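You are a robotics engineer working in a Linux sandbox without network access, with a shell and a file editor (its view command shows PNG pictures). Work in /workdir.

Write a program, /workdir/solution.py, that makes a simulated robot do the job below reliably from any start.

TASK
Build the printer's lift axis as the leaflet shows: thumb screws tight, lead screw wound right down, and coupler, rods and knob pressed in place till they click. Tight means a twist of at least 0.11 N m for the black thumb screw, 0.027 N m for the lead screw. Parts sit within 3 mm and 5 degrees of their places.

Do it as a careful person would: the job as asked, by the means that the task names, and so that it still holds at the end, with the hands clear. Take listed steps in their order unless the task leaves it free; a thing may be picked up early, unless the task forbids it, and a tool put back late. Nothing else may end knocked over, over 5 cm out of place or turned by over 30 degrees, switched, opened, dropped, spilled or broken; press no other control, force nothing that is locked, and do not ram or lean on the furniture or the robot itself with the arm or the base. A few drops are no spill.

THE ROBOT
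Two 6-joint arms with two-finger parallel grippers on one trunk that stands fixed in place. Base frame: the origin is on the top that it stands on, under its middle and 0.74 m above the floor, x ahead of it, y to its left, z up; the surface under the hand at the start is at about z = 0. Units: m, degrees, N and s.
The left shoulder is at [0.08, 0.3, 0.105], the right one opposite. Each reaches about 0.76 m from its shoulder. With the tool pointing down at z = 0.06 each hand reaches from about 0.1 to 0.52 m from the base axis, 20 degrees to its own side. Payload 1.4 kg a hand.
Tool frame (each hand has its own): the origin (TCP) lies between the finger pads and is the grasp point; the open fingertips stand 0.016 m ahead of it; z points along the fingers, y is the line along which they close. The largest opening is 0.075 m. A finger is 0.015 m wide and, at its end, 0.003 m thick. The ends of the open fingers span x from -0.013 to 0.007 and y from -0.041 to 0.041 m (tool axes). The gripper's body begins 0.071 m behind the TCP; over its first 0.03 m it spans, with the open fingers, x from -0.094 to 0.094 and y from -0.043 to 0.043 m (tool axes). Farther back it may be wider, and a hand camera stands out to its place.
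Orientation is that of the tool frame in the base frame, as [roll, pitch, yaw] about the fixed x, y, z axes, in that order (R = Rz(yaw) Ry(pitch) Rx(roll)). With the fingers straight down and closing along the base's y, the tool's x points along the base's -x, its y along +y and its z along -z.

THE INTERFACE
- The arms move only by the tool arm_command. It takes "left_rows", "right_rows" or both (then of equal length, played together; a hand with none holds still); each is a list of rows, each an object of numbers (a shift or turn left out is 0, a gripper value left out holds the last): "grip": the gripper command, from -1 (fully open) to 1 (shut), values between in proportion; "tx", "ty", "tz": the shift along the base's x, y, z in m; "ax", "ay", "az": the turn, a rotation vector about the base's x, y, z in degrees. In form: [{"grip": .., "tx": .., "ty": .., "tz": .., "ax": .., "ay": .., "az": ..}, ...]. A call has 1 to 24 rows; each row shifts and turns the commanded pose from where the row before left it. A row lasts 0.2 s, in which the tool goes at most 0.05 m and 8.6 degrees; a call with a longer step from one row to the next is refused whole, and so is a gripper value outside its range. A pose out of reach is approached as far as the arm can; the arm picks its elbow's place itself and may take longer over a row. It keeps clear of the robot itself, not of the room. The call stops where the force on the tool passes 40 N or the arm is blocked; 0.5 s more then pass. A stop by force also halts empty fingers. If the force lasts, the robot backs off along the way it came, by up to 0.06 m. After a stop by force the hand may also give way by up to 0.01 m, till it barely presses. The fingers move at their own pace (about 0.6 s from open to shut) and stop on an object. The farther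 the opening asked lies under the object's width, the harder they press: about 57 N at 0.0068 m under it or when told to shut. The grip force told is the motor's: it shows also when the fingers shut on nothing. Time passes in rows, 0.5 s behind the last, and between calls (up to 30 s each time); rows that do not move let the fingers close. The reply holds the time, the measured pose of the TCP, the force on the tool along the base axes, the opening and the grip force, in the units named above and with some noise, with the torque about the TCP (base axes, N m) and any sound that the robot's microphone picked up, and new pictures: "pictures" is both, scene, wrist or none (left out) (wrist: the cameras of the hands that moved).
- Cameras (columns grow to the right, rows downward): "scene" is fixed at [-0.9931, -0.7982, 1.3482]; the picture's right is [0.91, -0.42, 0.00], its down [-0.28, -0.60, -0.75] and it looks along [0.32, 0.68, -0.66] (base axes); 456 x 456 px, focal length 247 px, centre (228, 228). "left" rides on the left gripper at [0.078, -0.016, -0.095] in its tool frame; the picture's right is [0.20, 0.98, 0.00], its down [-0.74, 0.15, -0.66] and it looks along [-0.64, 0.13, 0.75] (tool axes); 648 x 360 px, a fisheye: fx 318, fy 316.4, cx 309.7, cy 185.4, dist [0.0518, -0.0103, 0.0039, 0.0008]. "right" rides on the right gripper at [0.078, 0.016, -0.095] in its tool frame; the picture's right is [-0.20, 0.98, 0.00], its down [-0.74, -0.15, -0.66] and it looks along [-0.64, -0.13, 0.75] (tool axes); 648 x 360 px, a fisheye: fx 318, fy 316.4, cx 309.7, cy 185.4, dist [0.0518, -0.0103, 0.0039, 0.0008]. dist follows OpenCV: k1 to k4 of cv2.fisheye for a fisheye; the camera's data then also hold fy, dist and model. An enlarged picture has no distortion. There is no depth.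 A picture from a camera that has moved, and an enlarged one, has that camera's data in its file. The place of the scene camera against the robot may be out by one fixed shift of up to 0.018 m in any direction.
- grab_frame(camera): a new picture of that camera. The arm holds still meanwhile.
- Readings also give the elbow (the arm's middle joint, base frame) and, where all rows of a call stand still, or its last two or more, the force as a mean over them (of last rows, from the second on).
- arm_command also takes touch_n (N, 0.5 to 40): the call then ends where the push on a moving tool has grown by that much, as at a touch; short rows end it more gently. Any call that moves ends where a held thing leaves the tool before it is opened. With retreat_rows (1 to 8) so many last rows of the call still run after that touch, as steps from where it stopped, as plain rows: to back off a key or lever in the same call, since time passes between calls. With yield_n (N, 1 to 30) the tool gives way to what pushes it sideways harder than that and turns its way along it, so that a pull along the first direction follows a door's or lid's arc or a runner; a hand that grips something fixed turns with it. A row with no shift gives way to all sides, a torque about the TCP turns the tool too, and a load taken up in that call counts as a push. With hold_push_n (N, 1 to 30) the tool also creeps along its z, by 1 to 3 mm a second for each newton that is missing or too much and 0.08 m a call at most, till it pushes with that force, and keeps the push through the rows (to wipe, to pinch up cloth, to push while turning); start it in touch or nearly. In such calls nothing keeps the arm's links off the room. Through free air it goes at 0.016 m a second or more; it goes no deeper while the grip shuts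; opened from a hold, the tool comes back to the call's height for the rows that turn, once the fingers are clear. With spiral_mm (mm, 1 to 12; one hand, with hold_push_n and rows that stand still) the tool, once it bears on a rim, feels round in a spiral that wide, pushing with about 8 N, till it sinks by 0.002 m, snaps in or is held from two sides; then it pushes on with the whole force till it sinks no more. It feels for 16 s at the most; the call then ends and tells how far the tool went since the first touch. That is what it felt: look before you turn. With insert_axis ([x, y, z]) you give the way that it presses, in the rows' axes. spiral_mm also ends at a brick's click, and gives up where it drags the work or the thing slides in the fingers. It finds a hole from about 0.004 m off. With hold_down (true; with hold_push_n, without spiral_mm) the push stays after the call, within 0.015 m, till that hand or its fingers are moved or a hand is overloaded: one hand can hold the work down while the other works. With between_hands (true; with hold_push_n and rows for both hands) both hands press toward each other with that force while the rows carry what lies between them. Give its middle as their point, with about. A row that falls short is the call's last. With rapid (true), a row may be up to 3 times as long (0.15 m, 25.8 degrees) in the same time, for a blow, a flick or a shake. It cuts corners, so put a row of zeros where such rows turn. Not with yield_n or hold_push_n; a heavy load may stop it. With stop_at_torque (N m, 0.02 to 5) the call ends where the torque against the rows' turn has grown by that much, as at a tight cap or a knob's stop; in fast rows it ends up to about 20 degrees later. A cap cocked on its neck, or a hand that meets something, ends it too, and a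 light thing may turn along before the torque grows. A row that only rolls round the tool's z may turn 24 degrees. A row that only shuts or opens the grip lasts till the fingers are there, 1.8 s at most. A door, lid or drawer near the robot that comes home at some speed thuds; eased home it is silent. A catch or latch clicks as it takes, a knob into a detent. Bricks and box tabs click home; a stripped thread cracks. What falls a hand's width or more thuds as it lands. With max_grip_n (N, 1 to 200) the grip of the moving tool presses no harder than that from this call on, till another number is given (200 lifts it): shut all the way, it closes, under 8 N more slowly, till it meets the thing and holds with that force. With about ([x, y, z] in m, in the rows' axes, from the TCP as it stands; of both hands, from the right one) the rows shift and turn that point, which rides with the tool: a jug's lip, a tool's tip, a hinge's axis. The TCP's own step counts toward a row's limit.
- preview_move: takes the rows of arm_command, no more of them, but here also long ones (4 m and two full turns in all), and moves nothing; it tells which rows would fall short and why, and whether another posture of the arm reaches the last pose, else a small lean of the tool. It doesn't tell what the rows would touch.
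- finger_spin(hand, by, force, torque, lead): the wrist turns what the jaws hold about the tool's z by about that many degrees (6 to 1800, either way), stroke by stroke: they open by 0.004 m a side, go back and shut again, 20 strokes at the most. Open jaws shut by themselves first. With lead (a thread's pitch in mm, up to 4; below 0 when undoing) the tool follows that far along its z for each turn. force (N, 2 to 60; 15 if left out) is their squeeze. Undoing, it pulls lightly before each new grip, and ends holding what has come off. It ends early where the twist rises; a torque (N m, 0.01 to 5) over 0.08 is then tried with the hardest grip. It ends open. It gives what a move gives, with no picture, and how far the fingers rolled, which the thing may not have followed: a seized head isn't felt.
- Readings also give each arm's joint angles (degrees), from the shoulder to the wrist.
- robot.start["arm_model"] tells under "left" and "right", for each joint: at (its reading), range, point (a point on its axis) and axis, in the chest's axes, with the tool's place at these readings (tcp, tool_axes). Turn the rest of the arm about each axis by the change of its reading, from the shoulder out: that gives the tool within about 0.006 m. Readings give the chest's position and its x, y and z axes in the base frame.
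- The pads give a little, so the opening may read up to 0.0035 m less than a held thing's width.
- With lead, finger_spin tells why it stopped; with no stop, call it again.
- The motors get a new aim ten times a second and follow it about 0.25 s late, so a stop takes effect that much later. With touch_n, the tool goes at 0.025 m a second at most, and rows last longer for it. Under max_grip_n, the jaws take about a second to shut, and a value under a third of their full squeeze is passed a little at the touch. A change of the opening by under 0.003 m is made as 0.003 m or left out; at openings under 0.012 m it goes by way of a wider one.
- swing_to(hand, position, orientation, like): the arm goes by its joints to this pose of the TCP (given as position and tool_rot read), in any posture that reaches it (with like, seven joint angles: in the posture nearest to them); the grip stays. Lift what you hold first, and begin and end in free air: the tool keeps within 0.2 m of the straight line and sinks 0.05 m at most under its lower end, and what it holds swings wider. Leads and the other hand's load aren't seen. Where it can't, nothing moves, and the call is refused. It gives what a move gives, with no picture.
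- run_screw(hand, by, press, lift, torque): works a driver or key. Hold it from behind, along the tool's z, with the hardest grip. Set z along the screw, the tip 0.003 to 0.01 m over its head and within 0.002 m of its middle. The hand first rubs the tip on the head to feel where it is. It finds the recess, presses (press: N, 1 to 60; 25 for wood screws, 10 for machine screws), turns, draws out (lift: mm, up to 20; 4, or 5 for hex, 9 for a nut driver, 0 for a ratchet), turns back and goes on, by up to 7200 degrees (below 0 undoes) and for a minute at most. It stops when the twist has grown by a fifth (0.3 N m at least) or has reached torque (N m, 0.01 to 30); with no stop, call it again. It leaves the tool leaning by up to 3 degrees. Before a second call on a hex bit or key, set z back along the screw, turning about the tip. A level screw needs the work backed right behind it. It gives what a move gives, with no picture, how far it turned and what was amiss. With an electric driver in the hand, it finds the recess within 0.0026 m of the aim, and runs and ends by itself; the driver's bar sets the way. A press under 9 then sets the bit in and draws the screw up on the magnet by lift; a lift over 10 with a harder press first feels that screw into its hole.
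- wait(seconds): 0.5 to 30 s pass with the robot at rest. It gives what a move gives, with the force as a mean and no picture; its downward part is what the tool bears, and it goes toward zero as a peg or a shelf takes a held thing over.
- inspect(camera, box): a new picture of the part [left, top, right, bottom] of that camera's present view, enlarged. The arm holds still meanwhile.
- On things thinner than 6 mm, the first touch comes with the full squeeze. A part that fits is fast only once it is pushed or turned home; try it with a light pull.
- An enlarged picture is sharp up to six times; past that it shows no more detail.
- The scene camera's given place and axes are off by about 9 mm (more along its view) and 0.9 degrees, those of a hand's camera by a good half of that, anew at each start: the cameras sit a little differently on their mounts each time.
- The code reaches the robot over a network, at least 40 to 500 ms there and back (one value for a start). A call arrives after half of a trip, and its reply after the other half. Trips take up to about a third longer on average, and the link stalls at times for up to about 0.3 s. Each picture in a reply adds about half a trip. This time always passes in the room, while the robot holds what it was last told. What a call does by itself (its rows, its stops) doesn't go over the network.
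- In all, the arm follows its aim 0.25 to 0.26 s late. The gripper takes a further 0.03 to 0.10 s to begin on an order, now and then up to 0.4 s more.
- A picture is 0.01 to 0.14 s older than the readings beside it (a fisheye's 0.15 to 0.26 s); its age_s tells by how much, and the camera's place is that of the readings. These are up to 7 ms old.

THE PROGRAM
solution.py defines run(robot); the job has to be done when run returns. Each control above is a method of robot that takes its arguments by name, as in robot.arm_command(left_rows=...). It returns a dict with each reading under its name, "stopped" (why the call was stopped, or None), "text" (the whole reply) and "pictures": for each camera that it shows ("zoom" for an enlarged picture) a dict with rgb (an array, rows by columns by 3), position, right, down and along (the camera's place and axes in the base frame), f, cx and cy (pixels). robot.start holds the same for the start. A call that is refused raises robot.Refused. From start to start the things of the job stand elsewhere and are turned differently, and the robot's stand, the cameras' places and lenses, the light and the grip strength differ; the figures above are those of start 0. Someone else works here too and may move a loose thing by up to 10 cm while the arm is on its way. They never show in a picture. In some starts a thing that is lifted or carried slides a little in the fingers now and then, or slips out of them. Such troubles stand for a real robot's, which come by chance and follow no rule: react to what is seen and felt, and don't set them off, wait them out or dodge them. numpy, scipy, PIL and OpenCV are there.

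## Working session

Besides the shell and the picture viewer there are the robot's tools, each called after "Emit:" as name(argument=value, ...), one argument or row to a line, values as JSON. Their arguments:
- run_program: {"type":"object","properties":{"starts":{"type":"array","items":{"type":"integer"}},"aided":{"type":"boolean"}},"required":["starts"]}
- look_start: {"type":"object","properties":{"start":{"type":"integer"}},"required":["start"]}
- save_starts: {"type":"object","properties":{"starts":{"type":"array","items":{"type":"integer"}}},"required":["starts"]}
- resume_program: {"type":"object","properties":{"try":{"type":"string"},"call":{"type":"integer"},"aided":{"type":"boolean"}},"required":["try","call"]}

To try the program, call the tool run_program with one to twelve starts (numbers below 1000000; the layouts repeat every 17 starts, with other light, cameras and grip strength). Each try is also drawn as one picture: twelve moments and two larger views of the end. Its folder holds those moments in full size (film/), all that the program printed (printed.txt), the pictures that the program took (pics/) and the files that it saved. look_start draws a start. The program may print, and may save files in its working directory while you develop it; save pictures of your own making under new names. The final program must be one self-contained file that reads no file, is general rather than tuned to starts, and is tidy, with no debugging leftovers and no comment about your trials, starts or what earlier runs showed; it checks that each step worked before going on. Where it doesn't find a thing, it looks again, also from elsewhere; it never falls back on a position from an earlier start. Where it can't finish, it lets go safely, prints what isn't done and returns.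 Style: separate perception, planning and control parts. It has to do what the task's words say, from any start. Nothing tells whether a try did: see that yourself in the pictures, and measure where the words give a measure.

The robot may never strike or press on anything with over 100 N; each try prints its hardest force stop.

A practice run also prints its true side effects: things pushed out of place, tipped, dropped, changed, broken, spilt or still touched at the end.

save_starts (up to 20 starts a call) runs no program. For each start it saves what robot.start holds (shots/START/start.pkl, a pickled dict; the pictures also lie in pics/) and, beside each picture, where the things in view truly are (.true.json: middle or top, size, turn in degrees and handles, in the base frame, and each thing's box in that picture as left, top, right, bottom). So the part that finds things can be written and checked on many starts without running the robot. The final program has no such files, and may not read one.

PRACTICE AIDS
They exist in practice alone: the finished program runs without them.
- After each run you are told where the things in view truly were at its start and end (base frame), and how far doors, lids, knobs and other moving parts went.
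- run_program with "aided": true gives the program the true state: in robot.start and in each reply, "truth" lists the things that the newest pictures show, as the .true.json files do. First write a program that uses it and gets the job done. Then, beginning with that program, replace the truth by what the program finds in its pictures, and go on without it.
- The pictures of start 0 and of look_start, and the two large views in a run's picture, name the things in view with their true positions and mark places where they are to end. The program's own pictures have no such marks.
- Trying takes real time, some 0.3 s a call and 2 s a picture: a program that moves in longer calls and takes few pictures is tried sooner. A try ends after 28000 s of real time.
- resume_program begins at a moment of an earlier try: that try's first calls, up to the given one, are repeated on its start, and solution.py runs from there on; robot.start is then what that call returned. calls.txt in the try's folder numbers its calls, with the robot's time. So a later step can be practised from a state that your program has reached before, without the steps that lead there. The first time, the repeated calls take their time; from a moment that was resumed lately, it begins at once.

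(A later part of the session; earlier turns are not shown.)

```bash
cd /workdir/dev; cat src/c_robot* src/d_edges* 
```

```text
# ======================================================================================
# Model of the robot
# ======================================================================================

HANDS = ('left', 'right')
SIDE = {'left': 1, 'right': -1}
OTHER = {'left': 'right', 'right': 'left'}
LINKS = np.array([[0.06, 0, 0.064], [0.02, 0, 0.041], [0, 0, 0.264], [-0.06, 0, 0.245],
                  [0, 0, 0.074], [0, 0, 0.035], [0.044, 0, 0.1314]])
JOINT_AXES = (2, 1, 1, 1, 0, 2)
LOWEST = np.array([-148.0, -88, 25, -88, -88, -118])
HIGHEST = np.array([173.0, 118, 175, 88, 88, 118])
DOWN = frame(np.diag([-1.0, 1.0, -1.0]))
FULL_OPENING = 0.0748
PINCH = np.array([-1.0, 0.0, 9.0]) * MM
STIFFNESS = np.radians([80.0, 80, 80, 10, 10, 10])


def camera_of(hand):
    return hand + ' camera'


def shoulder(hand):
    return np.array([LINKS[0, 0], 0.3 * SIDE[hand], 0.0])


def joints_of(hand, reported):
    """The six joint angles of the model from the seven of a reading."""
    q = np.array(reported, float)[[0, 1, 3, 4, 5, 6]] - [0, 0, 0, 0, 90, 0]
    return q * [-SIDE[hand], 1, 1, 1, -SIDE[hand], -SIDE[hand]]


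def chain(hand, q):
    """Frames of the six joints and of the tool; q may hold many postures."""
    q = np.radians(q)
    frames = np.zeros(q.shape[:-1] + (7, 4, 4))
    frames[..., range(4), range(4)] = 1
    frames[..., :3, 3] = LINKS
    frames[..., 0, 1, 3] = shoulder(hand)[1]
    for j, axis in enumerate(JOINT_AXES):
        a, b = (axis + 1) % 3, (axis + 2) % 3
        frames[..., j, a, a] = frames[..., j, b, b] = np.cos(q[..., j])
        frames[..., j, b, a] = np.sin(q[..., j])
        frames[..., j, a, b] = -frames[..., j, b, a]
    for j in range(1, 7):
        frames[..., j, :, :] = frames[..., j - 1, :, :] @ frames[..., j, :, :]
    return frames


def tool_at(hand, q):
    return chain(hand, q)[..., 6, :, :]


def joint_twists(frames):
    """How each joint (columns) moves the tool, as twists in the base frame."""
    axes = np.array([frames[j, :3, axis] for j, axis in enumerate(JOINT_AXES)])
    return np.c_[np.cross(frames[:6, :3, 3], axes), axes].T


def solve_joints(hand, T):
    """Joint angles for tool poses; NaN where the arm is too short."""
    R = T[..., :3, :3]
    wrist = T[..., :3, 3] - R @ (LINKS[5] + LINKS[6]) - shoulder(hand)
    base = np.arctan2(wrist[..., 1], wrist[..., 0])
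    cos, sin = np.cos(base)[..., None], np.sin(base)[..., None]
    ahead, aside = cos * R[..., 0, :] + sin * R[..., 1, :], cos * R[..., 1, :] - sin * R[..., 0, :]
    pitch = np.arctan2(ahead[..., 2], R[..., 2, 2]) % (2 * np.pi)
    u = np.hypot(wrist[..., 0], wrist[..., 1]) - LINKS[1, 0] - LINKS[4, 2] * np.sin(pitch)
    v = wrist[..., 2] - LINKS[0, 2] - LINKS[1, 2] - LINKS[4, 2] * np.cos(pitch)
    upper, fore = LINKS[2, 2], norm(LINKS[3])
    bend = (u * u + v * v - upper ** 2 - fore ** 2) / (2 * upper * fore)
    bend = np.arccos(np.where(np.abs(bend) < 1, bend, np.nan))
    lift = np.arctan2(u, v) - np.arctan2(fore * np.sin(bend), upper + fore * np.cos(bend))
    elbow = bend + np.arctan2(-LINKS[3, 0], LINKS[3, 2])
    return np.degrees(np.stack([base, lift, elbow, pitch - lift - elbow,
                                -np.arcsin(np.clip(aside[..., 2], -1, 1)),
                                np.arctan2(aside[..., 0], aside[..., 1])], -1))


def wrist_reach(q):
    """How far the wrist is ahead of the shoulder's upright axis; near that axis the arm can't be steered."""
    upper, fore, hand = np.radians(np.cumsum(q[..., 1:4], -1)).T
    return (LINKS[1, 0] + LINKS[2, 2] * np.sin(upper) + LINKS[3, 2] * np.sin(fore) + LINKS[3, 0] * np.cos(fore)
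            + LINKS[4, 2] * np.sin(hand))


def weight_torques(frames, weights):
    """What weights (last joint that carries it, place, N) put on each joint, in N m."""
    torques = np.zeros(frames.shape[:-3] + (6,))
    for j, axis in enumerate(JOINT_AXES):
        lever = sum(np.asarray(weight)[..., None] * (place - frames[..., j, :3, 3])
                    for joint, place, weight in weights if joint >= j)
        direction = frames[..., j, :3, axis]
        torques[..., j] = direction[..., 1] * lever[..., 0] - direction[..., 0] * lever[..., 1]
    return torques


def load_torques(frames, load):
    return weight_torques(frames, [(5, frames[..., 6, :3, :] @ np.r_[PINCH, 1], load)])


def gravity_torques(frames, load):
    at = frames[..., :3, 3]
    links = [(j, (at[..., j, :] + at[..., j + 1, :]) / 2, weight) for j, weight in ((1, 12.8), (2, 9.8), (3, 4.6))]
    return weight_torques(frames, links + [(4, at[..., 5, :], 3.6), (5, frames[..., 6, :3, :] @ [-0.04, 0, -0.09, 1], 6.9)]
                          ) + load_torques(frames, load)


def yielding(hand, q, load):
    """How far the soft joints give way to a downward force between the fingers, in degrees."""
    return load_torques(chain(hand, q), load) / STIFFNESS


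def strongest_push(hand, q):
    """The downward push, in N, beyond which the motors' aim lies so far ahead that the arm counts as blocked."""
    give = tool_at(hand, q + yielding(hand, q, 1.0)) - tool_at(hand, q)
    return 0.085 / np.linalg.norm(give[..., :3, 3], axis=-1)


# A finger's cross-sections in mm: z, far edge in x, and outer face from the pad's plane.
FINGER_SECTIONS = np.array([[16.6, -7.0, 2.9], [-9.3, -31.0, 7.5], [-47.7, -66.0, 23.6], [-62.0, -92.0, 23.6]])
FINGER_FACE = 5.0


def finger_corners(opening, side, sections):
    return MM * np.array([[x, side * (y + opening / 2 / MM), z] for z, far, outer in sections
                          for x in (far, FINGER_FACE) for y in (0.0, outer)])


def finger_bodies(opening):
    return [Hull(finger_corners(opening, side, FINGER_SECTIONS[i:i + 2]), 'finger')
            for side in (-1, 1) for i in range(len(FINGER_SECTIONS) - 1)]


def finger_balls(opening):
    """Balls (x, y, z, radius) that fill the fingers, in the tool frame."""
    balls = []
    for z, count in ((14.6, 3), (9, 3), (2, 4), (-6, 4), (-15, 4), (-26, 4), (-39, 4), (-56, 5)):
        far, outer = (np.interp(-z, -FINGER_SECTIONS[:, 0], FINGER_SECTIONS[:, k]) for k in (1, 2))
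        radius = max(2.0, outer / 2)
        for x in np.linspace(far + 0.8 * radius, FINGER_FACE - 0.8 * radius, count):
            balls += [(x, side * (opening / 2 / MM + outer / 2), z, radius) for side in (-1, 1)]
    return np.array(balls) * MM


def hand_balls(hand):
    """Balls that fill the gripper's body and its camera, in the tool frame."""
    aside = -16 * SIDE[hand]
    rails = [(x, y, -84, 14) for x in (-82, -58, -32, -6) for y in (-34, -12, 12, 34)]
    racks = [(x, y, -66, 6) for x in (2, -10) for y in (-22, -11, 0, 11, 22)]
    body = [(-44, 0, z, 36) for z in (-112, -145, -180)]
    camera = [(x, aside, -108, 9) for x in (10, 30, 50)] + [(85, aside, -103, 22)]
    return np.array(racks + rails + body + camera) * MM


# Balls that fill the arm: the joint whose frame they ride in, and (x, y, z, radius) in mm.
ARM_BALLS = [(0, [(0, 0, -30, 50), (20, 0, 41, 55)]),
             (1, [(0, 0, z, 42) for z in (70, 135, 200, 264)]),
             (2, [(-60, 0, z, 40) for z in (30, 100, 170, 245)]),
             (3, [(-55, 0, 30, 36), (-62, 0, 74, 40)])]


def arm_balls(frames, on_tool):
    """Balls of the whole arm at these frames, for one posture or many; on_tool come first."""
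    groups = [(6, on_tool)] + [(joint, np.array(balls) * MM) for joint, balls in ARM_BALLS]
    centres = [balls[:, :3] @ np.swapaxes(frames[..., joint, :3, :3], -1, -2) + frames[..., joint, None, :3, 3]
               for joint, balls in groups]
    return np.concatenate(centres, -2), np.concatenate([balls[:, 3] for _, balls in groups])


# ======================================================================================
# Perception
# ======================================================================================

class View:
    """A picture with its lens; points are given in the camera's own axes."""

    def __init__(self, picture, table_tint):
        self.rgb = np.ascontiguousarray(picture['rgb'])
        self.height, self.width = self.rgb.shape[:2]
        self.focal = np.array([picture['f'], picture.get('fy', picture['f'])], float)
        self.centre = np.array([picture['cx'], picture['cy']], float) - 0.5
        self.dist = picture.get('dist') if picture.get('model') == 'fisheye' else None
        self.table_tint = table_tint
        self.smooth = cv2.GaussianBlur(self.rgb.astype(np.float32), (0, 0), 0.8)

    def bend(self, angle):
        k, a2 = self.dist, angle * angle
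        return angle * (1 + a2 * (k[0] + a2 * (k[1] + a2 * (k[2] + a2 * k[3]))))

    def project(self, points):
        points = np.asarray(points, float)
        if self.dist is None:
            return self.centre + self.focal * points[..., :2] / np.maximum(points[..., 2:], 1e-4)
        r = np.maximum(np.linalg.norm(points[..., :2], axis=-1, keepdims=True), 1e-9)
        return self.centre + self.focal * points[..., :2] / r * self.bend(np.arctan2(r, points[..., 2:]))

    def rays(self, pixels):
        xy = (np.asarray(pixels, float) - self.centre) / self.focal
        if self.dist is None:
            return unit(np.concatenate([xy, np.ones_like(xy[..., :1])], -1))
        r = np.maximum(np.linalg.norm(xy, axis=-1, keepdims=True), 1e-9)
        angle = r.copy()
        for _ in range(6):
            angle = angle * r / self.bend(angle)
        return np.concatenate([xy / r * np.sin(angle), np.cos(angle)], -1)

    def holds(self, pixels, border=3):
        return ((pixels >= border) & (pixels < np.array([self.width, self.height]) - 1 - border)).all(-1)

    def sample(self, pixels):
        pixels = pixels.astype(np.float32)
        return cv2.remap(self.smooth, pixels[..., 0], pixels[..., 1], cv2.INTER_LINEAR,
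                         borderMode=cv2.BORDER_REPLICATE)

    def tones(self, rgb):
        """Redness and blueness against the table's wood, and the logarithm of brightness."""
        return tones_of(rgb) - np.r_[self.table_tint, 0.0]


def tones_of(rgb):
    log = np.log(np.asarray(rgb, np.float32) + 4)
    return np.stack([log[..., 0] - log[..., 1], log[..., 2] - log[..., 1], log.mean(-1)], -1)


def step(value, width):
    return 0.5 + 0.5 * np.tanh(value / width)


def likeness(colour, tones, at_rim=False):
    """How well the tones suit a material, from 0 to 1; near its rim a shiny part mirrors the table."""
    red, blue = tones[..., 0], tones[..., 1]
    if colour == 'teal':
        return step(-0.42 - red, 0.12) * step(0.72 - blue, 0.1)
    if colour in ('orange', 'red'):
        return step(red - 0.36, 0.12)
    if colour == 'blue':
        return step(blue - (0.2 if at_rim else 0.62), 0.15)
    if colour == 'gold':
        return step(-0.25 - blue, 0.12) * step(0.4 - red, 0.1)
    if colour in ('dark', 'slate', 'white', 'alloy'):
        return step(red + 0.42, 0.1) * step(0.25 - red, 0.1) * step(blue + 0.2, 0.1) * step(0.7 - blue, 0.1)
    return np.ones(red.shape, np.float32)


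VIVID = ('teal', 'orange', 'red', 'blue', 'gold')


class Outline:
    """Samples on a model's visible edges, with the material on either side of each and the side that is outside."""

    def __init__(self, points, tangents, before, after, outside, weight):
        self.points, self.tangents, self.outside, self.weight = points, tangents, outside, weight
        self.before, self.after = before, after

    def select(self, keep):
        return Outline(*(values[keep] for values in (self.points, self.tangents, self.before, self.after, self.outside, self.weight)))


def trace(bodies, rays):
    """Distance, material and face normal that each ray from the camera meets first."""
    depth, normal = np.full(len(rays), np.inf), np.zeros((len(rays), 3))
    material = np.full(len(rays), '', dtype='U8')
    for solids, T in bodies:
        eye, local = inverse(T)[:3, 3], rays @ T[:3, :3]
        for solid in solids:
            t, face = solid.cast(eye, local)
            near = t < depth
            if near.any():
                depth[near], material[near] = t[near], solid.colour
                normal[near] = solid.normals[face[near]] @ T[:3, :3].T
                if solid.holes:
                    flat = np.flatnonzero(near & (face >= len(solid.normals) - 2))
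                    material[flat[solid.in_hole(eye + t[flat, None] * local[flat], face[flat])]] = 'hole'
    return depth, material, normal


def visible_outline(solids, T, spacing, others=(), screens=()):
    """The edges of a part at T. Others are known bodies; nothing in front of screens counts."""
    eye = inverse(T)[:3, 3]
    points, tangents = [], []
    for solid in solids:
        p, t = solid.edges(eye, spacing)
        distance = np.linalg.norm(p - eye, axis=1)
        seen = np.ones(len(p), bool)
        for other in solids:
            if other is not solid:
                seen &= other.cast(eye, unit(p - eye))[0] > distance - 0.9 * MM
        points.append(p[seen])
        tangents.append(t[seen])
    points, tangents = np.vstack(points), np.vstack(tangents)
    P = apply(T, points)
    distance = np.linalg.norm(P, axis=1)
    across = unit(np.cross(P, tangents @ T[:3, :3].T)) * 0.7 * MM
    seen = np.ones(len(P), bool)
    for side in (-1, 1):
        rays = unit(P + side * across)
        seen &= trace(others, rays)[0] > distance - 3 * MM
        seen &= trace(screens, unit(P + 2 * side * across))[0] > distance + 4 * MM
    d0, before, n0 = trace([(solids, T), *others], unit(P - across))
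    d1, after, n1 = trace([(solids, T), *others], unit(P + across))
    drop = np.minimum(d1, 9) - np.minimum(d0, 9)
    crease = before == after
    seen &= ~(crease & (((n0 * n1).sum(1) > 0.8) | (before == '') | (before == 'hole')))
    weight = np.where(crease, 0.35, np.where((before == 'hole') | (after == 'hole'), 0.5, 1.0))
    return Outline(points, tangents, before, after, np.sign(drop) * (np.abs(drop) > 0.004), weight).select(seen)


def edge_scores(view, outline, pixels, normals, reach):
    """For each sample, how much each place along its normal looks like its edge."""
    pitch = max(1.0, reach / 24)
    offsets = np.arange(-int(reach / pitch) - 3, int(reach / pitch) + 4) * pitch
    lines = pixels[:, None] + offsets[:, None] * normals[:, None]
    along = normals[:, None, ::-1] * [-2.0, 2.0]
    rgb = (view.sample(lines) + view.sample(lines + along) + view.sample(lines - along)) / 3
    log = np.log(rgb + 25)
    slope = np.sqrt(((log[:, 4:-2] - log[:, 2:-4]) ** 2).mean(-1))
    tones = view.tones(rgb)
    before, after = tones[:, :-6], tones[:, 6:]
    gate = np.ones(slope.shape, np.float32)
    for own, other, inner, outer in ((outline.before, outline.after, before, after),
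                                     (outline.after, outline.before, after, before)):
        for colour in set(own) - {'', 'hole'}:
            rows = own == colour
            gate[rows] *= 0.04 + 0.96 * likeness(colour, inner[rows], at_rim=True)
            rows = rows & (other != colour) & (other != 'hole')
            contrast = inner[rows] - outer[rows]
            if colour in VIVID:
                gate[rows] *= 1 - 0.9 * likeness(colour, outer[rows])
            elif colour in ('dark', 'slate'):
                plain = ~np.isin(other[rows], (*VIVID, 'dark'))[:, None]
                gate[rows] *= np.where(plain, 0.03 + 0.97 * step(-0.1 - contrast[..., 2], 0.1), 1)
            elif colour in ('white', 'alloy'):
                bare = (other[rows] == '')[:, None]
                gate[rows] *= np.where(bare, 0.25 + 0.75 * step(contrast[..., 1] - 0.03, 0.04), 1)
    peak = np.zeros(slope.shape, bool)
    peak[:, 1:-1] = (slope[:, 1:-1] >= slope[:, :-2]) & (slope[:, 1:-1] > slope[:, 2:])
    bend = np.ones_like(slope)
    bend[:, 1:-1] = np.maximum(2 * slope[:, 1:-1] - slope[:, :-2] - slope[:, 2:], 1e-6)
    places = np.tile(offsets[3:-3], (len(slope), 1))
    places[:, 1:-1] += pitch * np.clip((slope[:, 2:] - slope[:, :-2]) / (2 * bend[:, 1:-1]), -0.5, 0.5)
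    score = peak * gate * slope ** 2 / (slope ** 2 + 0.06 ** 2) * np.minimum(1, 0.5 + 2 * slope)
    return places, score * view.holds(lines[:, 3:-3], 1), pitch


def edge_motion(view, outline, T):
    """Pixels and normals of the samples, and how a twist of the part and a swelling of its outline move them along these."""
    P = apply(T, outline.points)
    pixels = view.project(P)
    gradient = np.stack([(view.project(P + 1e-5 * e) - pixels) / 1e-5 for e in np.eye(3)], -1)
    across = unit(np.cross(P, outline.tangents @ T[:3, :3].T))
    direction = np.einsum('nij,nj->ni', gradient, outline.tangents @ T[:3, :3].T)
    normals = unit(direction[:, ::-1] * [-1, 1])
    normals *= np.sign(np.einsum('ni,nij,nj->n', normals, gradient, across))[:, None]
    g = np.einsum('ni,nij->nj', normals, gradient) @ T[:3, :3]
    usable = view.holds(pixels) & (P[:, 2] > 0.02) & (np.linalg.norm(direction, axis=1) * P[:, 2] > 0.15 * view.focal[0])
    return pixels, normals, np.c_[g, np.cross(outline.points, g), outline.outside * np.linalg.norm(g, axis=1)], usable


class Fit:
    """A part's pose in the camera, the information on its twist, and the share of edges found."""

    def __init__(self, pose, information, support, samples):
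        self.pose, self.information, self.support, self.samples = pose, information, support, samples

    def merit(self):
        return self.support * self.samples / (self.samples + 15)


def fit_edges(view, outline_at, guess, covariance, roughness=0.2 * MM):
    """Moves a model from its guessed pose until its edges lie on those of the picture."""
    T, rng, covariance = guess, np.random.default_rng(0), np.pad(covariance, (0, 1))
    covariance[6, 6] = (0.6 * roughness) ** 2
    prior = np.linalg.inv(covariance)
    failed = Fit(guess, np.zeros((6, 6)), 0.0, 0)
    reach = None
    for _ in range(6):
        outline = outline_at(T)
        pixels, normals, J, usable = edge_motion(view, outline, T)
        if usable.sum() < 12:
            return failed
        outline, pixels, normals, J = outline.select(usable), pixels[usable], normals[usable], J[usable]
        scale = view.focal[0] / norm(apply(T, outline.points.mean(0)))
        fine = max(0.6, roughness * scale)
        first = reach is None
        if first:
            reach = float(np.clip(2.5 * np.sqrt(((J @ covariance) * J).sum(1)).mean(), 5 * fine, 150))
        last = not first and reach <= 5 * fine
        places, score, pitch = edge_scores(view, outline, pixels, normals, reach)
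        offset = np.r_[to_twist(inverse(guess) @ T), 0.0]
        blur = max(fine, reach / 10)
        starts = [np.zeros(7)]
        if first:
            starts += best_twists(places, score, pitch, outline.weight, J, covariance, blur, rng)
        results = [settle(places, score, outline.weight, J, prior, offset, d,
                          (2 * blur, blur, blur, max(fine, blur / 2)), fine) for d in starts]
        d, _, information, support = max(results, key=lambda r: r[1])
        T = T @ from_twist(d)
        if last:
            break
        reach = max(5 * fine, reach / 3)
    information -= np.outer(information[6], information[6]) / (information[6, 6] + prior[6, 6])
    return Fit(T, information[:6, :6], support, len(J))


def best_twists(places, score, pitch, weight, J, covariance, blur, rng):
    """The most promising of many random twists."""
    width = 2 * int(1.2 * blur / pitch) + 1
    field = cv2.blur(cv2.dilate(score.astype(np.float32), np.ones((1, width))), (width, 1))
    field[:, [0, -1]] = 0
    rows = np.arange(len(J))[::max(1, len(J) // 150)]
    draws = rng.standard_normal((3000, 7))
    twists = draws @ np.linalg.cholesky(covariance).T
    columns = np.clip(np.rint(twists @ J[rows].T / pitch).astype(int) + score.shape[1] // 2, 0, score.shape[1] - 1)
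    merit = field[rows, columns] @ weight[rows] / weight[rows].sum() - 0.002 * (draws ** 2).sum(1)
    return list(twists[np.argsort(-merit)[:8]])


def settle(places, score, weight, J, prior, offset, d, widths, fine):
    """Alternates between choosing an edge for each sample and solving for the twist."""
    rows = np.arange(len(J))
    share = min(1.0, 14 / weight.sum())
    for width in (*widths, widths[-1]):
        pull = score * np.exp(-0.5 * ((places - (J @ d)[:, None]) / width) ** 2)
        best = pull.argmax(1)
        strength = pull[rows, best]
        w = weight * strength / (strength + 0.15) * share / (0.6 * fine) ** 2
        information = J.T @ (J * w[:, None])
        d = np.linalg.solve(information + prior, J.T @ (w * places[rows, best]) - prior @ offset)
    merit = strength @ weight / weight.sum() - 0.002 * (d + offset) @ prior @ (d + offset)
    hit = (score * (np.abs(places - (J @ d)[:, None]) < 2 * fine)).max(1) > 0.12
    return d, merit, information, float(hit @ weight / weight.sum())
```

```bash
cd /workdir/dev; cat src/e_belief* src/f_eyes* 
```

```text
class Belief:
    """A Kalman filter over the arms' errors and the poses of the cameras and parts.

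    Each frame rides on a parent: the base, a hand or another part. An arm's stand is a little
    off its place, and a joint's true angle is its reading plus an offset, a sag under weight,
    its play, and a rest that changes with posture.
    """

    JOINT_ERRORS = np.array([[1.5, 0.6, 0.6, 3.5, 3.5, 3.5], [0.0, 0.04, 0.06, 0.3, 0.4, 0.3],
                             [0.06, 0.03, 0.03, 0.05, 0.06, 0.06], [0.06, 0.04, 0.04, 0.07, 0.08, 0.1]])
    USUAL_ERRORS = np.array([np.zeros(6), [0.0, 0.06, 0.06, 0.45, 0.6, 0.2],
                             [-0.13, -0.02, -0.01, -0.02, -0.03, -0.05], np.zeros(6)])

    def __init__(self):
        self.covariance = np.zeros((0, 0))
        self.slots, self.parent, self.local = {}, {}, {}
        self.errors, self.reading, self.play, self.load = {}, {}, {}, {}
        for hand in HANDS:
            self.allot(hand, np.diag(self.JOINT_ERRORS.ravel() ** 2))
            self.errors[hand] = self.USUAL_ERRORS.copy()
            self.put(hand + ' stand', 'base', shift(*shoulder(hand)) @ turn(Y, -0.7), spread([16, 6, 6], [0.6, 0.7, 0.1]))
            self.play[hand], self.load[hand] = np.zeros(6), 0.0

    def allot(self, name, covariance):
        if name not in self.slots:
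            size = len(self.covariance)
            self.slots[name] = slice(size, size + len(covariance))
            self.covariance = np.pad(self.covariance, (0, len(covariance)))
        slot = self.slots[name]
        self.covariance[slot, :] = self.covariance[:, slot] = 0
        self.covariance[slot, slot] = covariance

    def put(self, name, parent, pose, covariance):
        self.allot(name, covariance)
        self.parent[name], self.local[name] = parent, pose

    def loosen(self, name, covariance):
        self.covariance[self.slots[name], self.slots[name]] += covariance

    def note_joints(self, hand, q, play=None):
        change = q - self.reading.get(hand, q)
        self.reading[hand] = q
        self.play[hand] = played(self.play[hand], change) if play is None else play
        kept = np.exp(-max(0.0, norm(change) - 0.2) / 60)
        rest = slice(self.slots[hand].stop - 6, self.slots[hand].stop)
        self.errors[hand][3] *= kept
        self.covariance[rest, :] *= kept
        self.covariance[:, rest] *= kept
        self.covariance[rest, rest] += (1 - kept ** 2) * np.diag(self.JOINT_ERRORS[3] ** 2)

    def factors(self, hand, q, play):
        ones = np.ones(np.shape(q))
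        return np.stack([ones, gravity_torques(chain(hand, q), self.load[hand]), ones * play, ones], -2)

    def true_joints(self, hand):
        q = self.reading[hand]
        return q + (self.factors(hand, q, self.play[hand]) * self.errors[hand]).sum(-2)

    def readings_for(self, hand, q, play=0.0):
        """What the joints read when they truly stand at q."""
        near = q - self.errors[hand][0]
        return q - (self.factors(hand, near, play) * self.errors[hand]).sum(-2)

    def camera_then(self, hand, q, play):
        """Where a hand's camera stood at earlier readings, by all that is known now."""
        true = q + (self.factors(hand, q, play) * self.errors[hand])[:3].sum(0)
        return self.frames(hand, true)[6] @ self.local[camera_of(hand)], self.frames(hand, true)

    def stand(self, hand):
        """Carries the arm from its drawn place to its true one."""
        return self.local[hand + ' stand'] @ shift(*-shoulder(hand))

    def frames(self, hand, q):
        return self.stand(hand) @ chain(hand, q)

    def solve(self, hand, poses):
        return solve_joints(hand, inverse(self.stand(hand)) @ poses)

    def locate(self, name):
        """A frame's pose in the base frame, and how the filter's state moves it."""
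        if name == 'base':
            return np.eye(4), np.zeros((6, len(self.covariance)))
        if name in HANDS:
            frames, J = self.frames(name, self.true_joints(name)), self.locate(name + ' stand')[1]
            factors = np.radians(self.factors(name, self.reading[name], self.play[name]))
            J[:, self.slots[name]] = np.hstack([joint_twists(frames) * f for f in factors])
            return frames[6], J
        T, J = self.locate(self.parent[name])
        T = T @ self.local[name]
        J[:, self.slots[name]] += adjoint(T)
        return T, J

    def pose(self, name):
        if name == 'base':
            return np.eye(4)
        if name in HANDS:
            return self.frames(name, self.true_joints(name))[6]
        return self.pose(self.parent[name]) @ self.local[name]

    def relative(self, a, b):
        """The pose of b in a, with its Jacobian and covariance as a twist in b's axes."""
        (Ta, Ja), (Tb, Jb) = self.locate(a), self.locate(b)
        J = adjoint(inverse(Tb)) @ (Jb - Ja)
        return inverse(Ta) @ Tb, J, J @ self.covariance @ J.T

    def reframe(self, name, change):
        """Moves a frame by a known change in its own axes."""
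        self.local[name], slot, carry = self.local[name] @ change, self.slots[name], adjoint(inverse(change))
        self.covariance[slot, :] = carry @ self.covariance[slot, :]
        self.covariance[:, slot] = self.covariance[:, slot] @ carry.T

    def snapshot(self):
        return copy.deepcopy(vars(self))

    def go_back(self, snapshot):
        vars(self).update(snapshot)

    def forget(self, name):
        self.parent.pop(name, None)
        self.local.pop(name, None)

    def parts(self):
        return [name for name in self.local if kind_of(name) in SHAPES]

    def held_by(self, hand):
        return next((name for name in self.parts() if self.parent[name] == hand), None)

    def hang(self, name, parent):
        """From now on the frame rides on another parent."""
        self.local[name], J, _ = self.relative(parent, name)
        self.parent[name] = parent
        change = np.eye(len(self.covariance))
        change[self.slots[name]] = J
        self.covariance = change @ self.covariance @ change.T

    def absorb(self, J, prior, twist, information):
        """Takes in a relative pose that evidence has moved by twist from a prior of that spread."""
        cross = self.covariance @ J.T
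        step = cross @ np.linalg.solve(prior, twist)
        self.covariance -= cross @ np.linalg.solve(np.eye(6) + information @ prior, information) @ cross.T
        self.covariance = (self.covariance + self.covariance.T) / 2
        for name, slot in self.slots.items():
            if name in HANDS:
                self.errors[name] = self.errors[name] + step[slot].reshape(4, 6)
            elif name in self.local:
                self.local[name] = self.local[name] @ from_twist(step[slot])

    def constrain(self, a, b, pose, information):
        """Takes in that b stands at this pose in a."""
        T, J, prior = self.relative(a, b)
        prior = prior + spread(0.01, 0.01)
        gain = prior @ np.linalg.solve(np.eye(6) + information @ prior, information)
        self.absorb(J, prior, gain @ to_twist(inverse(T) @ pose), information)


def played(play, change):
    """Where the links lie within their play, from -1 to 1, after the motors turn by change."""
    return np.clip(play + np.sign(change) * np.maximum(np.abs(change) - 0.05, 0) / 0.15, -1, 1)


def picture_pose(picture):
    axes = np.array([picture['right'], picture['down'], picture['along']], float).T
    return frame(Rotation.from_matrix(axes).as_matrix(), picture['position'])


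def table_tint(rgb):
    """The tones of the table's wood under a camera's colour cast."""
    tones = tones_of(cv2.blur(rgb, (5, 5)))[::4, ::4].reshape(-1, 3)
    wood = (tones[:, 0] > 0.05) & (tones[:, 0] < 0.45) & (tones[:, 1] < -0.25) & (tones[:, 1] > -0.8) & (tones[:, 2] > 3.8)
    return np.median(tones[wood, :2], 0) if wood.sum() > 50 else np.array([0.22, -0.45])


# A finger's silhouette as its camera sees it: ends (x, y from the pad, z) in mm, side, samples.
FINGER_EDGES = [((4.9, 3.12, 15.1), (4.9, 7.54, -9.3), 1, 18), ((4.9, 7.54, -9.3), (4.9, 23.6, -47.7), 1, 26),
                ((4.9, 23.6, -47.7), (4.9, 23.4, -56.0), 1, 4), ((3.9, 0, 16.6), (-7.1, 0, 16.6), -1, 8),
                ((-7.1, 0, 16.6), (-36.4, 1.7, -14.4), -1, 22), ((-36.4, 1.7, -14.4), (-57.5, 3.0, -39.4), -1, 12)]


def finger_outline(opening, T):
    points, tangents, inside_first = [], [], []
    for side in (1, -1):
        for *ends, outward, count in FINGER_EDGES:
            a, b = ((np.array(end) * MM + [0, opening / 2, 0]) * [1, side, 1] for end in ends)
            p, t = along_line(a, b, norm(b - a) / count)
            across = np.cross(apply(T, p), t @ T[:3, :3].T) @ T[:3, :3]
            points.append(p)
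            tangents.append(t)
            inside_first.append(across[:, 1] * side * outward > 0)
    first = np.concatenate(inside_first)
    return Outline(np.vstack(points), np.vstack(tangents), np.where(first, 'dark', ''),
                   np.where(first, '', 'dark'), np.zeros(len(first)), np.ones(len(first)))


class Shot:
    """A wide picture with the readings of both arms at that time."""

    def __init__(self, hand, view, belief, link):
        self.hand, self.view = hand, view
        self.readings = {side: (belief.reading[side].copy(), belief.play[side].copy(), link.opening(side)) for side in HANDS}


def ring_strengths(view, face, radii):
    """How plain an edge runs round the middle of a flat face, at each of these radii."""
    around, across = np.radians(np.arange(0, 360, 6)), np.arange(-0.6, 0.61, 0.15) * MM
    radius = np.add.outer(radii, across).reshape(-1, 1)
    points = np.stack(np.broadcast_arrays(radius * np.cos(around), radius * np.sin(around), 0.0), -1)
    light = np.log(view.sample(view.project(apply(face, points))) + 12).reshape(len(radii), len(across), -1, 3)
    return np.percentile(np.linalg.norm(light[:, 4:] - light[:, :-4], axis=-1).max(1), 40, axis=1)


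LEAST_SAMPLES = 18


class Eyes:
    """Takes pictures with the hands' cameras and measures things in them."""

    def __init__(self, link, belief):
        self.link, self.belief = link, belief
        self.tint, self.lens = {}, {}
        for hand in HANDS:
            picture = link.robot.start['pictures'][hand]
            self.tint[hand] = table_tint(picture['rgb'])
            self.lens[hand] = View(picture, self.tint[hand])
            mount = inverse(link.read_pose(hand)) @ picture_pose(picture)
            belief.put(camera_of(hand), hand, mount, spread(4, 0.45))
            belief.constrain('base', hand, link.read_pose(hand), np.linalg.inv(spread(9, 90)))

    def wide(self, hand):
        return View(self.link.picture(hand), self.tint[hand])

    def shot(self, hand):
        return Shot(hand, self.wide(hand), self.belief, self.link)

    def close(self, hand, points):
        """An enlarged picture that holds these points of the camera's frame, or None."""
        lens = self.lens[hand]
        pixels = lens.project(points)
        low, high = pixels.min(0) - 4, pixels.max(0) + 4
        grow = np.maximum(0, np.maximum(54, 0.7 * (high - low).max()) - (high - low)) / 2
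        low, high = np.maximum(low - grow, 0), np.minimum(high + grow, [lens.width, lens.height])
        if (high - low).min() < 20 or (points[:, 2] < 0.02).all():
            return None
        return View(self.link.picture(hand, [int(v) for v in (*low, *high)]), self.tint[hand])

    def surroundings(self, hand, name):
        """The other parts near a part, and the fingers, in a camera's frame."""
        to_camera = inverse(self.belief.pose(camera_of(hand)))
        centre = apply(to_camera @ self.belief.pose(name), middle_of(name))
        reach = norm(np.subtract(*bounds(shape_of(name)))) / 2
        others = []
        for other in self.belief.parts():
            if other != name:
                T = to_camera @ self.belief.pose(other)
                at = apply(T, middle_of(other))
                apart = norm(at - unit(centre) * np.clip(at @ unit(centre), 0, norm(centre) + 0.1))
                if apart < reach + norm(np.subtract(*bounds(shape_of(other)))) / 2:
                    others.append((shape_of(other), T))
        return others, [(finger_bodies(self.link.opening(h)), to_camera @ self.belief.pose(h)) for h in HANDS]

    def outliner(self, hand, name):
        solids, around = shape_of(name), self.surroundings(hand, name)
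        spacing = np.clip(norm(np.subtract(*bounds(solids))) / 45, 0.001, 0.0035)
        return lambda T: visible_outline(solids, T, spacing, *around)

    def fit(self, hand, name, view, outline_at, least_support):
        guess, J, prior = self.belief.relative(camera_of(hand), name)
        prior = 1.004 * prior + spread(0.08, 0.06)
        fit = fit_edges(view, outline_at, guess, prior, roughness_of(name))
        twist = to_twist(inverse(guess) @ fit.pose)
        surprise = float(np.sqrt(twist @ np.linalg.solve(prior, twist)))
        good = fit.support >= least_support and surprise < 7 if fit.samples >= LEAST_SAMPLES else None
        TRACE('fit', hand=hand, name=name, view=view, outline_at=outline_at, guess=guess, prior=prior, fit=fit, surprise=surprise, good=good)
        if good:
            cap = np.linalg.solve(np.eye(6) + fit.information @ (0.004 * prior), fit.information)
            self.belief.absorb(J, prior, twist, cap)
        return good

    def framed(self, hand, name, points=None):
        """An enlarged picture of the place where a part, or these points of it, should be."""
        T, _, covariance = self.belief.relative(camera_of(hand), name)
        margin = min(0.03, 0.004 + 2 * np.sqrt(np.trace(covariance[:3, :3]) / 2))
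        points = corners_of(shape_of(name)) if points is None else points
        return self.close(hand, (apply(T, points)[:, None] + margin * np.vstack([np.eye(3), -np.eye(3)])).reshape(-1, 3))

    def measure(self, hand, name, view=None, least_support=0.45):
        """Looks at a part where it should be; tells whether it is there, or None if that place is hidden."""
        outline_at, T = self.outliner(hand, name), self.belief.relative(camera_of(hand), name)[0]
        outline = outline_at(T)
        in_view = edge_motion(view or self.lens[hand], outline, T)[3]
        if in_view.sum() < LEAST_SAMPLES:
            return None
        view = view or self.framed(hand, name, outline.points[in_view])
        return view and self.fit(hand, name, view, outline_at, least_support)

    def track(self, hands, name, doubts):
        """Measures a part that may have moved by one of these growing amounts."""
        self.belief.loosen(name, doubts[0])
        results = [self.measure(hand, name) for hand in hands]
        if True in results or False not in results:
            return True in results or None
        return any(self.hunt(hands, name, doubt) for doubt in doubts[1:])

    def hunt(self, hands, name, doubt):
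        """Fits a part from many poses within a doubt, in all the cameras, and keeps the best."""
        before = self.belief.snapshot()
        self.belief.loosen(name, doubt)
        views = [(hand, self.framed(hand, name), self.outliner(hand, name)) for hand in hands]
        views = [view for view in views if view[1]]
        self.belief.go_back(before)
        sizes, axes = np.linalg.eigh(doubt)
        draws = np.random.default_rng(0).standard_normal((30, 6)) * np.linspace(0, 1.3, 30)[:, None] ** 0.5
        trials = []
        for draw, (hand, view, outline_at) in zip(draws, itertools.cycle(views)):
            pose = self.belief.relative(camera_of(hand), name)[0]
            fit = self.trial(hand, name, view, outline_at, from_twist(axes @ (np.sqrt(np.abs(sizes)) * draw)), doubt / 4)
            trials.append((fit.merit(), inverse(pose) @ fit.pose, hand))
        for merit, change, first in sorted(trials, key=lambda trial: -trial[0])[:3]:
            TRACE('hunt', name=name, merit=merit, change=(to_twist(change) * [1e3, 1e3, 1e3, 57.3, 57.3, 57.3]).round(1))
            before = self.belief.snapshot()
            self.belief.reframe(name, change)
            self.belief.loosen(name, doubt / 4)
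            results = [self.measure(hand, name, view, 0.5) for hand, view, _ in sorted(views, key=lambda view: view[0] != first)]
            if merit > 0.5 and True in results and (False not in results or merit > 0.65):
                return True
            self.belief.go_back(before)
        return False

    def trial(self, hand, name, view, outline_at, change, doubt):
        """Fits a part as if it stood changed from where the belief has it, and leaves the belief as it is."""
        pose, _, covariance = self.belief.relative(camera_of(hand), name)
        return fit_edges(view, outline_at, pose @ change, carried(inverse(change), covariance) + doubt, roughness_of(name))

    def identify(self, hand, name, least_support=0.55):
        """Finds how a part lies on the table, where the belief holds only the spot under its heart."""
        spot, reach = self.belief.relative(camera_of(hand), name)[0], reach_of(name) + 0.008
        box = np.array(list(itertools.product((-1, 1), (-1, 1), (0, 1)))) * [reach, reach, bounds(shape_of(name))[1][2]]
        view = self.close(hand, apply(spot, box))
        if view is None:
            return False
        outline_at, trials = self.outliner(hand, name), []
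        for rest in resting_poses(name):
            yaws = yaws_of(name, rest, 30)
            doubt = carried(inverse(rest), spread(0.1, [0.1, 0.1, 13 if len(yaws) > 1 else 0.1]))
            doubt += spread(0.1, [0.1, 2 * is_lying(rest) + 0.1, 0.1], heart_of(name))
            for yaw in yaws:
                fit = self.trial(hand, name, view, outline_at, turn(Z, yaw) @ rest, doubt)
                turned = yaw_of(inverse(spot) @ fit.pose @ inverse(rest)) if len(yaws) > 1 else 0.0
                trials.append((fit.merit() - 0.06 * (lean_of(rest) > 150), turn(Z, turned) @ rest, doubt))
        TRACE('identify', name=name, merits=sorted([(round(t[0], 2), round(lean_of(t[1])), round(yaw_of(t[1]))) for t in trials])[::-1][:4])
        _, change, doubt = max(trials, key=lambda trial: trial[0])
        self.belief.reframe(name, change)
        self.belief.loosen(name, doubt / 3)
        return self.measure(hand, name, view=view, least_support=least_support)

    def orient_stand(self, hand, view, holes):
        """Turns the stand in the belief so that its wide holes lie at the end where the rods are."""
        stand, fingers = self.belief.relative(camera_of(hand), 'stand')[0], self.surroundings(hand, 'stand')[1]
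        outline_at = lambda T: visible_outline(shape_of('rod'), T, 0.003, [(shape_of('stand'), stand)], fingers)
        ways = [np.eye(4), turn(Z, 180)]
        fits = [[fit_edges(view, outline_at, stand @ way @ hole, LOOSE_IN_HOLE) for hole in holes] for way in ways]
        TRACE('orient', merits=[[(round(fit.support, 2), fit.samples) for fit in these] for these in fits])
        self.belief.reframe('stand', ways[int(np.argmax([sum((fit.support - 0.35) * fit.samples for fit in these) for these in fits]))])

    def read_bore(self, hand, name):
        """Looks into an end of the coupler: whether its wide bore is at the upper end of its frame; None if unclear."""
        pose, length = self.belief.relative(camera_of(hand), name)[0], top_of(name)[2]
        eye = inverse(pose)[:3, 3]
        face = pose @ shift(z=length * (eye[2] > 0))
        view = abs(unit(inverse(face)[:3, 3])[2]) > 0.3 and self.framed(hand, name)
        if not view:
            return None
        narrow, wide = ring_strengths(view, face, np.array([3.5, 5.0]) * MM)
        TRACE('bore', narrow=narrow, wide=wide, angle=angle_between(inverse(face)[:3, 3], Z))
        if max(narrow, wide) < 0.17 or 0.45 < wide / narrow < 0.8:
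            return None
        return bool((wide > 0.6 * narrow) == (eye[2] > 0))

    def teal_patches(self, hand, view):
        """Rays to the teal patches of a wide picture that are as large as the foot, largest first."""
        teal = likeness('teal', view.tones(cv2.blur(view.smooth, (3, 3)))) > 0.5
        _, _, stats, centres = cv2.connectedComponentsWithStats(teal.astype(np.uint8))
        camera, rays = self.belief.pose(camera_of(hand)), view.rays(centres[1:])
        falling = -rays @ camera[2, :3]
        distances = (camera[2, 3] - 0.02) / np.maximum(falling, 1e-3)
        areas = stats[1:, 4] * (distances / view.focal[0]) ** 2 * (falling > 0.5)
        return [rays[i] * distances[i] for i in np.argsort(-areas)[:2] if 0.003 < areas[i] < 0.02]

    def spot_foot(self, hand, view):
        """Finds the foot in a wide picture while the arm's errors are not yet known."""
        camera = camera_of(hand)
        for patch in self.teal_patches(hand, view):
            before, new = self.belief.snapshot(), 'foot' not in self.belief.local
            if new:
                self.belief.put('foot', 'base', shift(*apply(self.belief.pose(camera), patch)[:2]), spread([80, 80, 0.1], 0.05))
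            T = self.belief.relative(camera, 'foot')[0]
            sight, miss = unit(patch @ T[:3, :3]), unit(patch) * norm(apply(T, 0.02 * Z)) - apply(T, 0.02 * Z)
            if norm(miss) < 0.09:
                across = np.zeros((6, 6))
                across[:3, :3] = (np.eye(3) - np.outer(sight, sight)) / 0.005 ** 2
                self.belief.constrain(camera, 'foot', moved(T, miss), across)
                if self.identify(hand, 'foot', 0.62) if new else self.measure(hand, 'foot', least_support=0.62):
                    return True
            self.belief.go_back(before)
        return False

    def measure_fingers(self, hand):
        opening = self.link.opening(hand)
        T = inverse(self.belief.local[camera_of(hand)])
        view = self.close(hand, apply(T, finger_outline(opening, T).points * [1, 1.15, 1] + [0, 0, 0.006]))
        return self.fit(hand, hand, view, lambda T: finger_outline(opening, T), 0.5)
```

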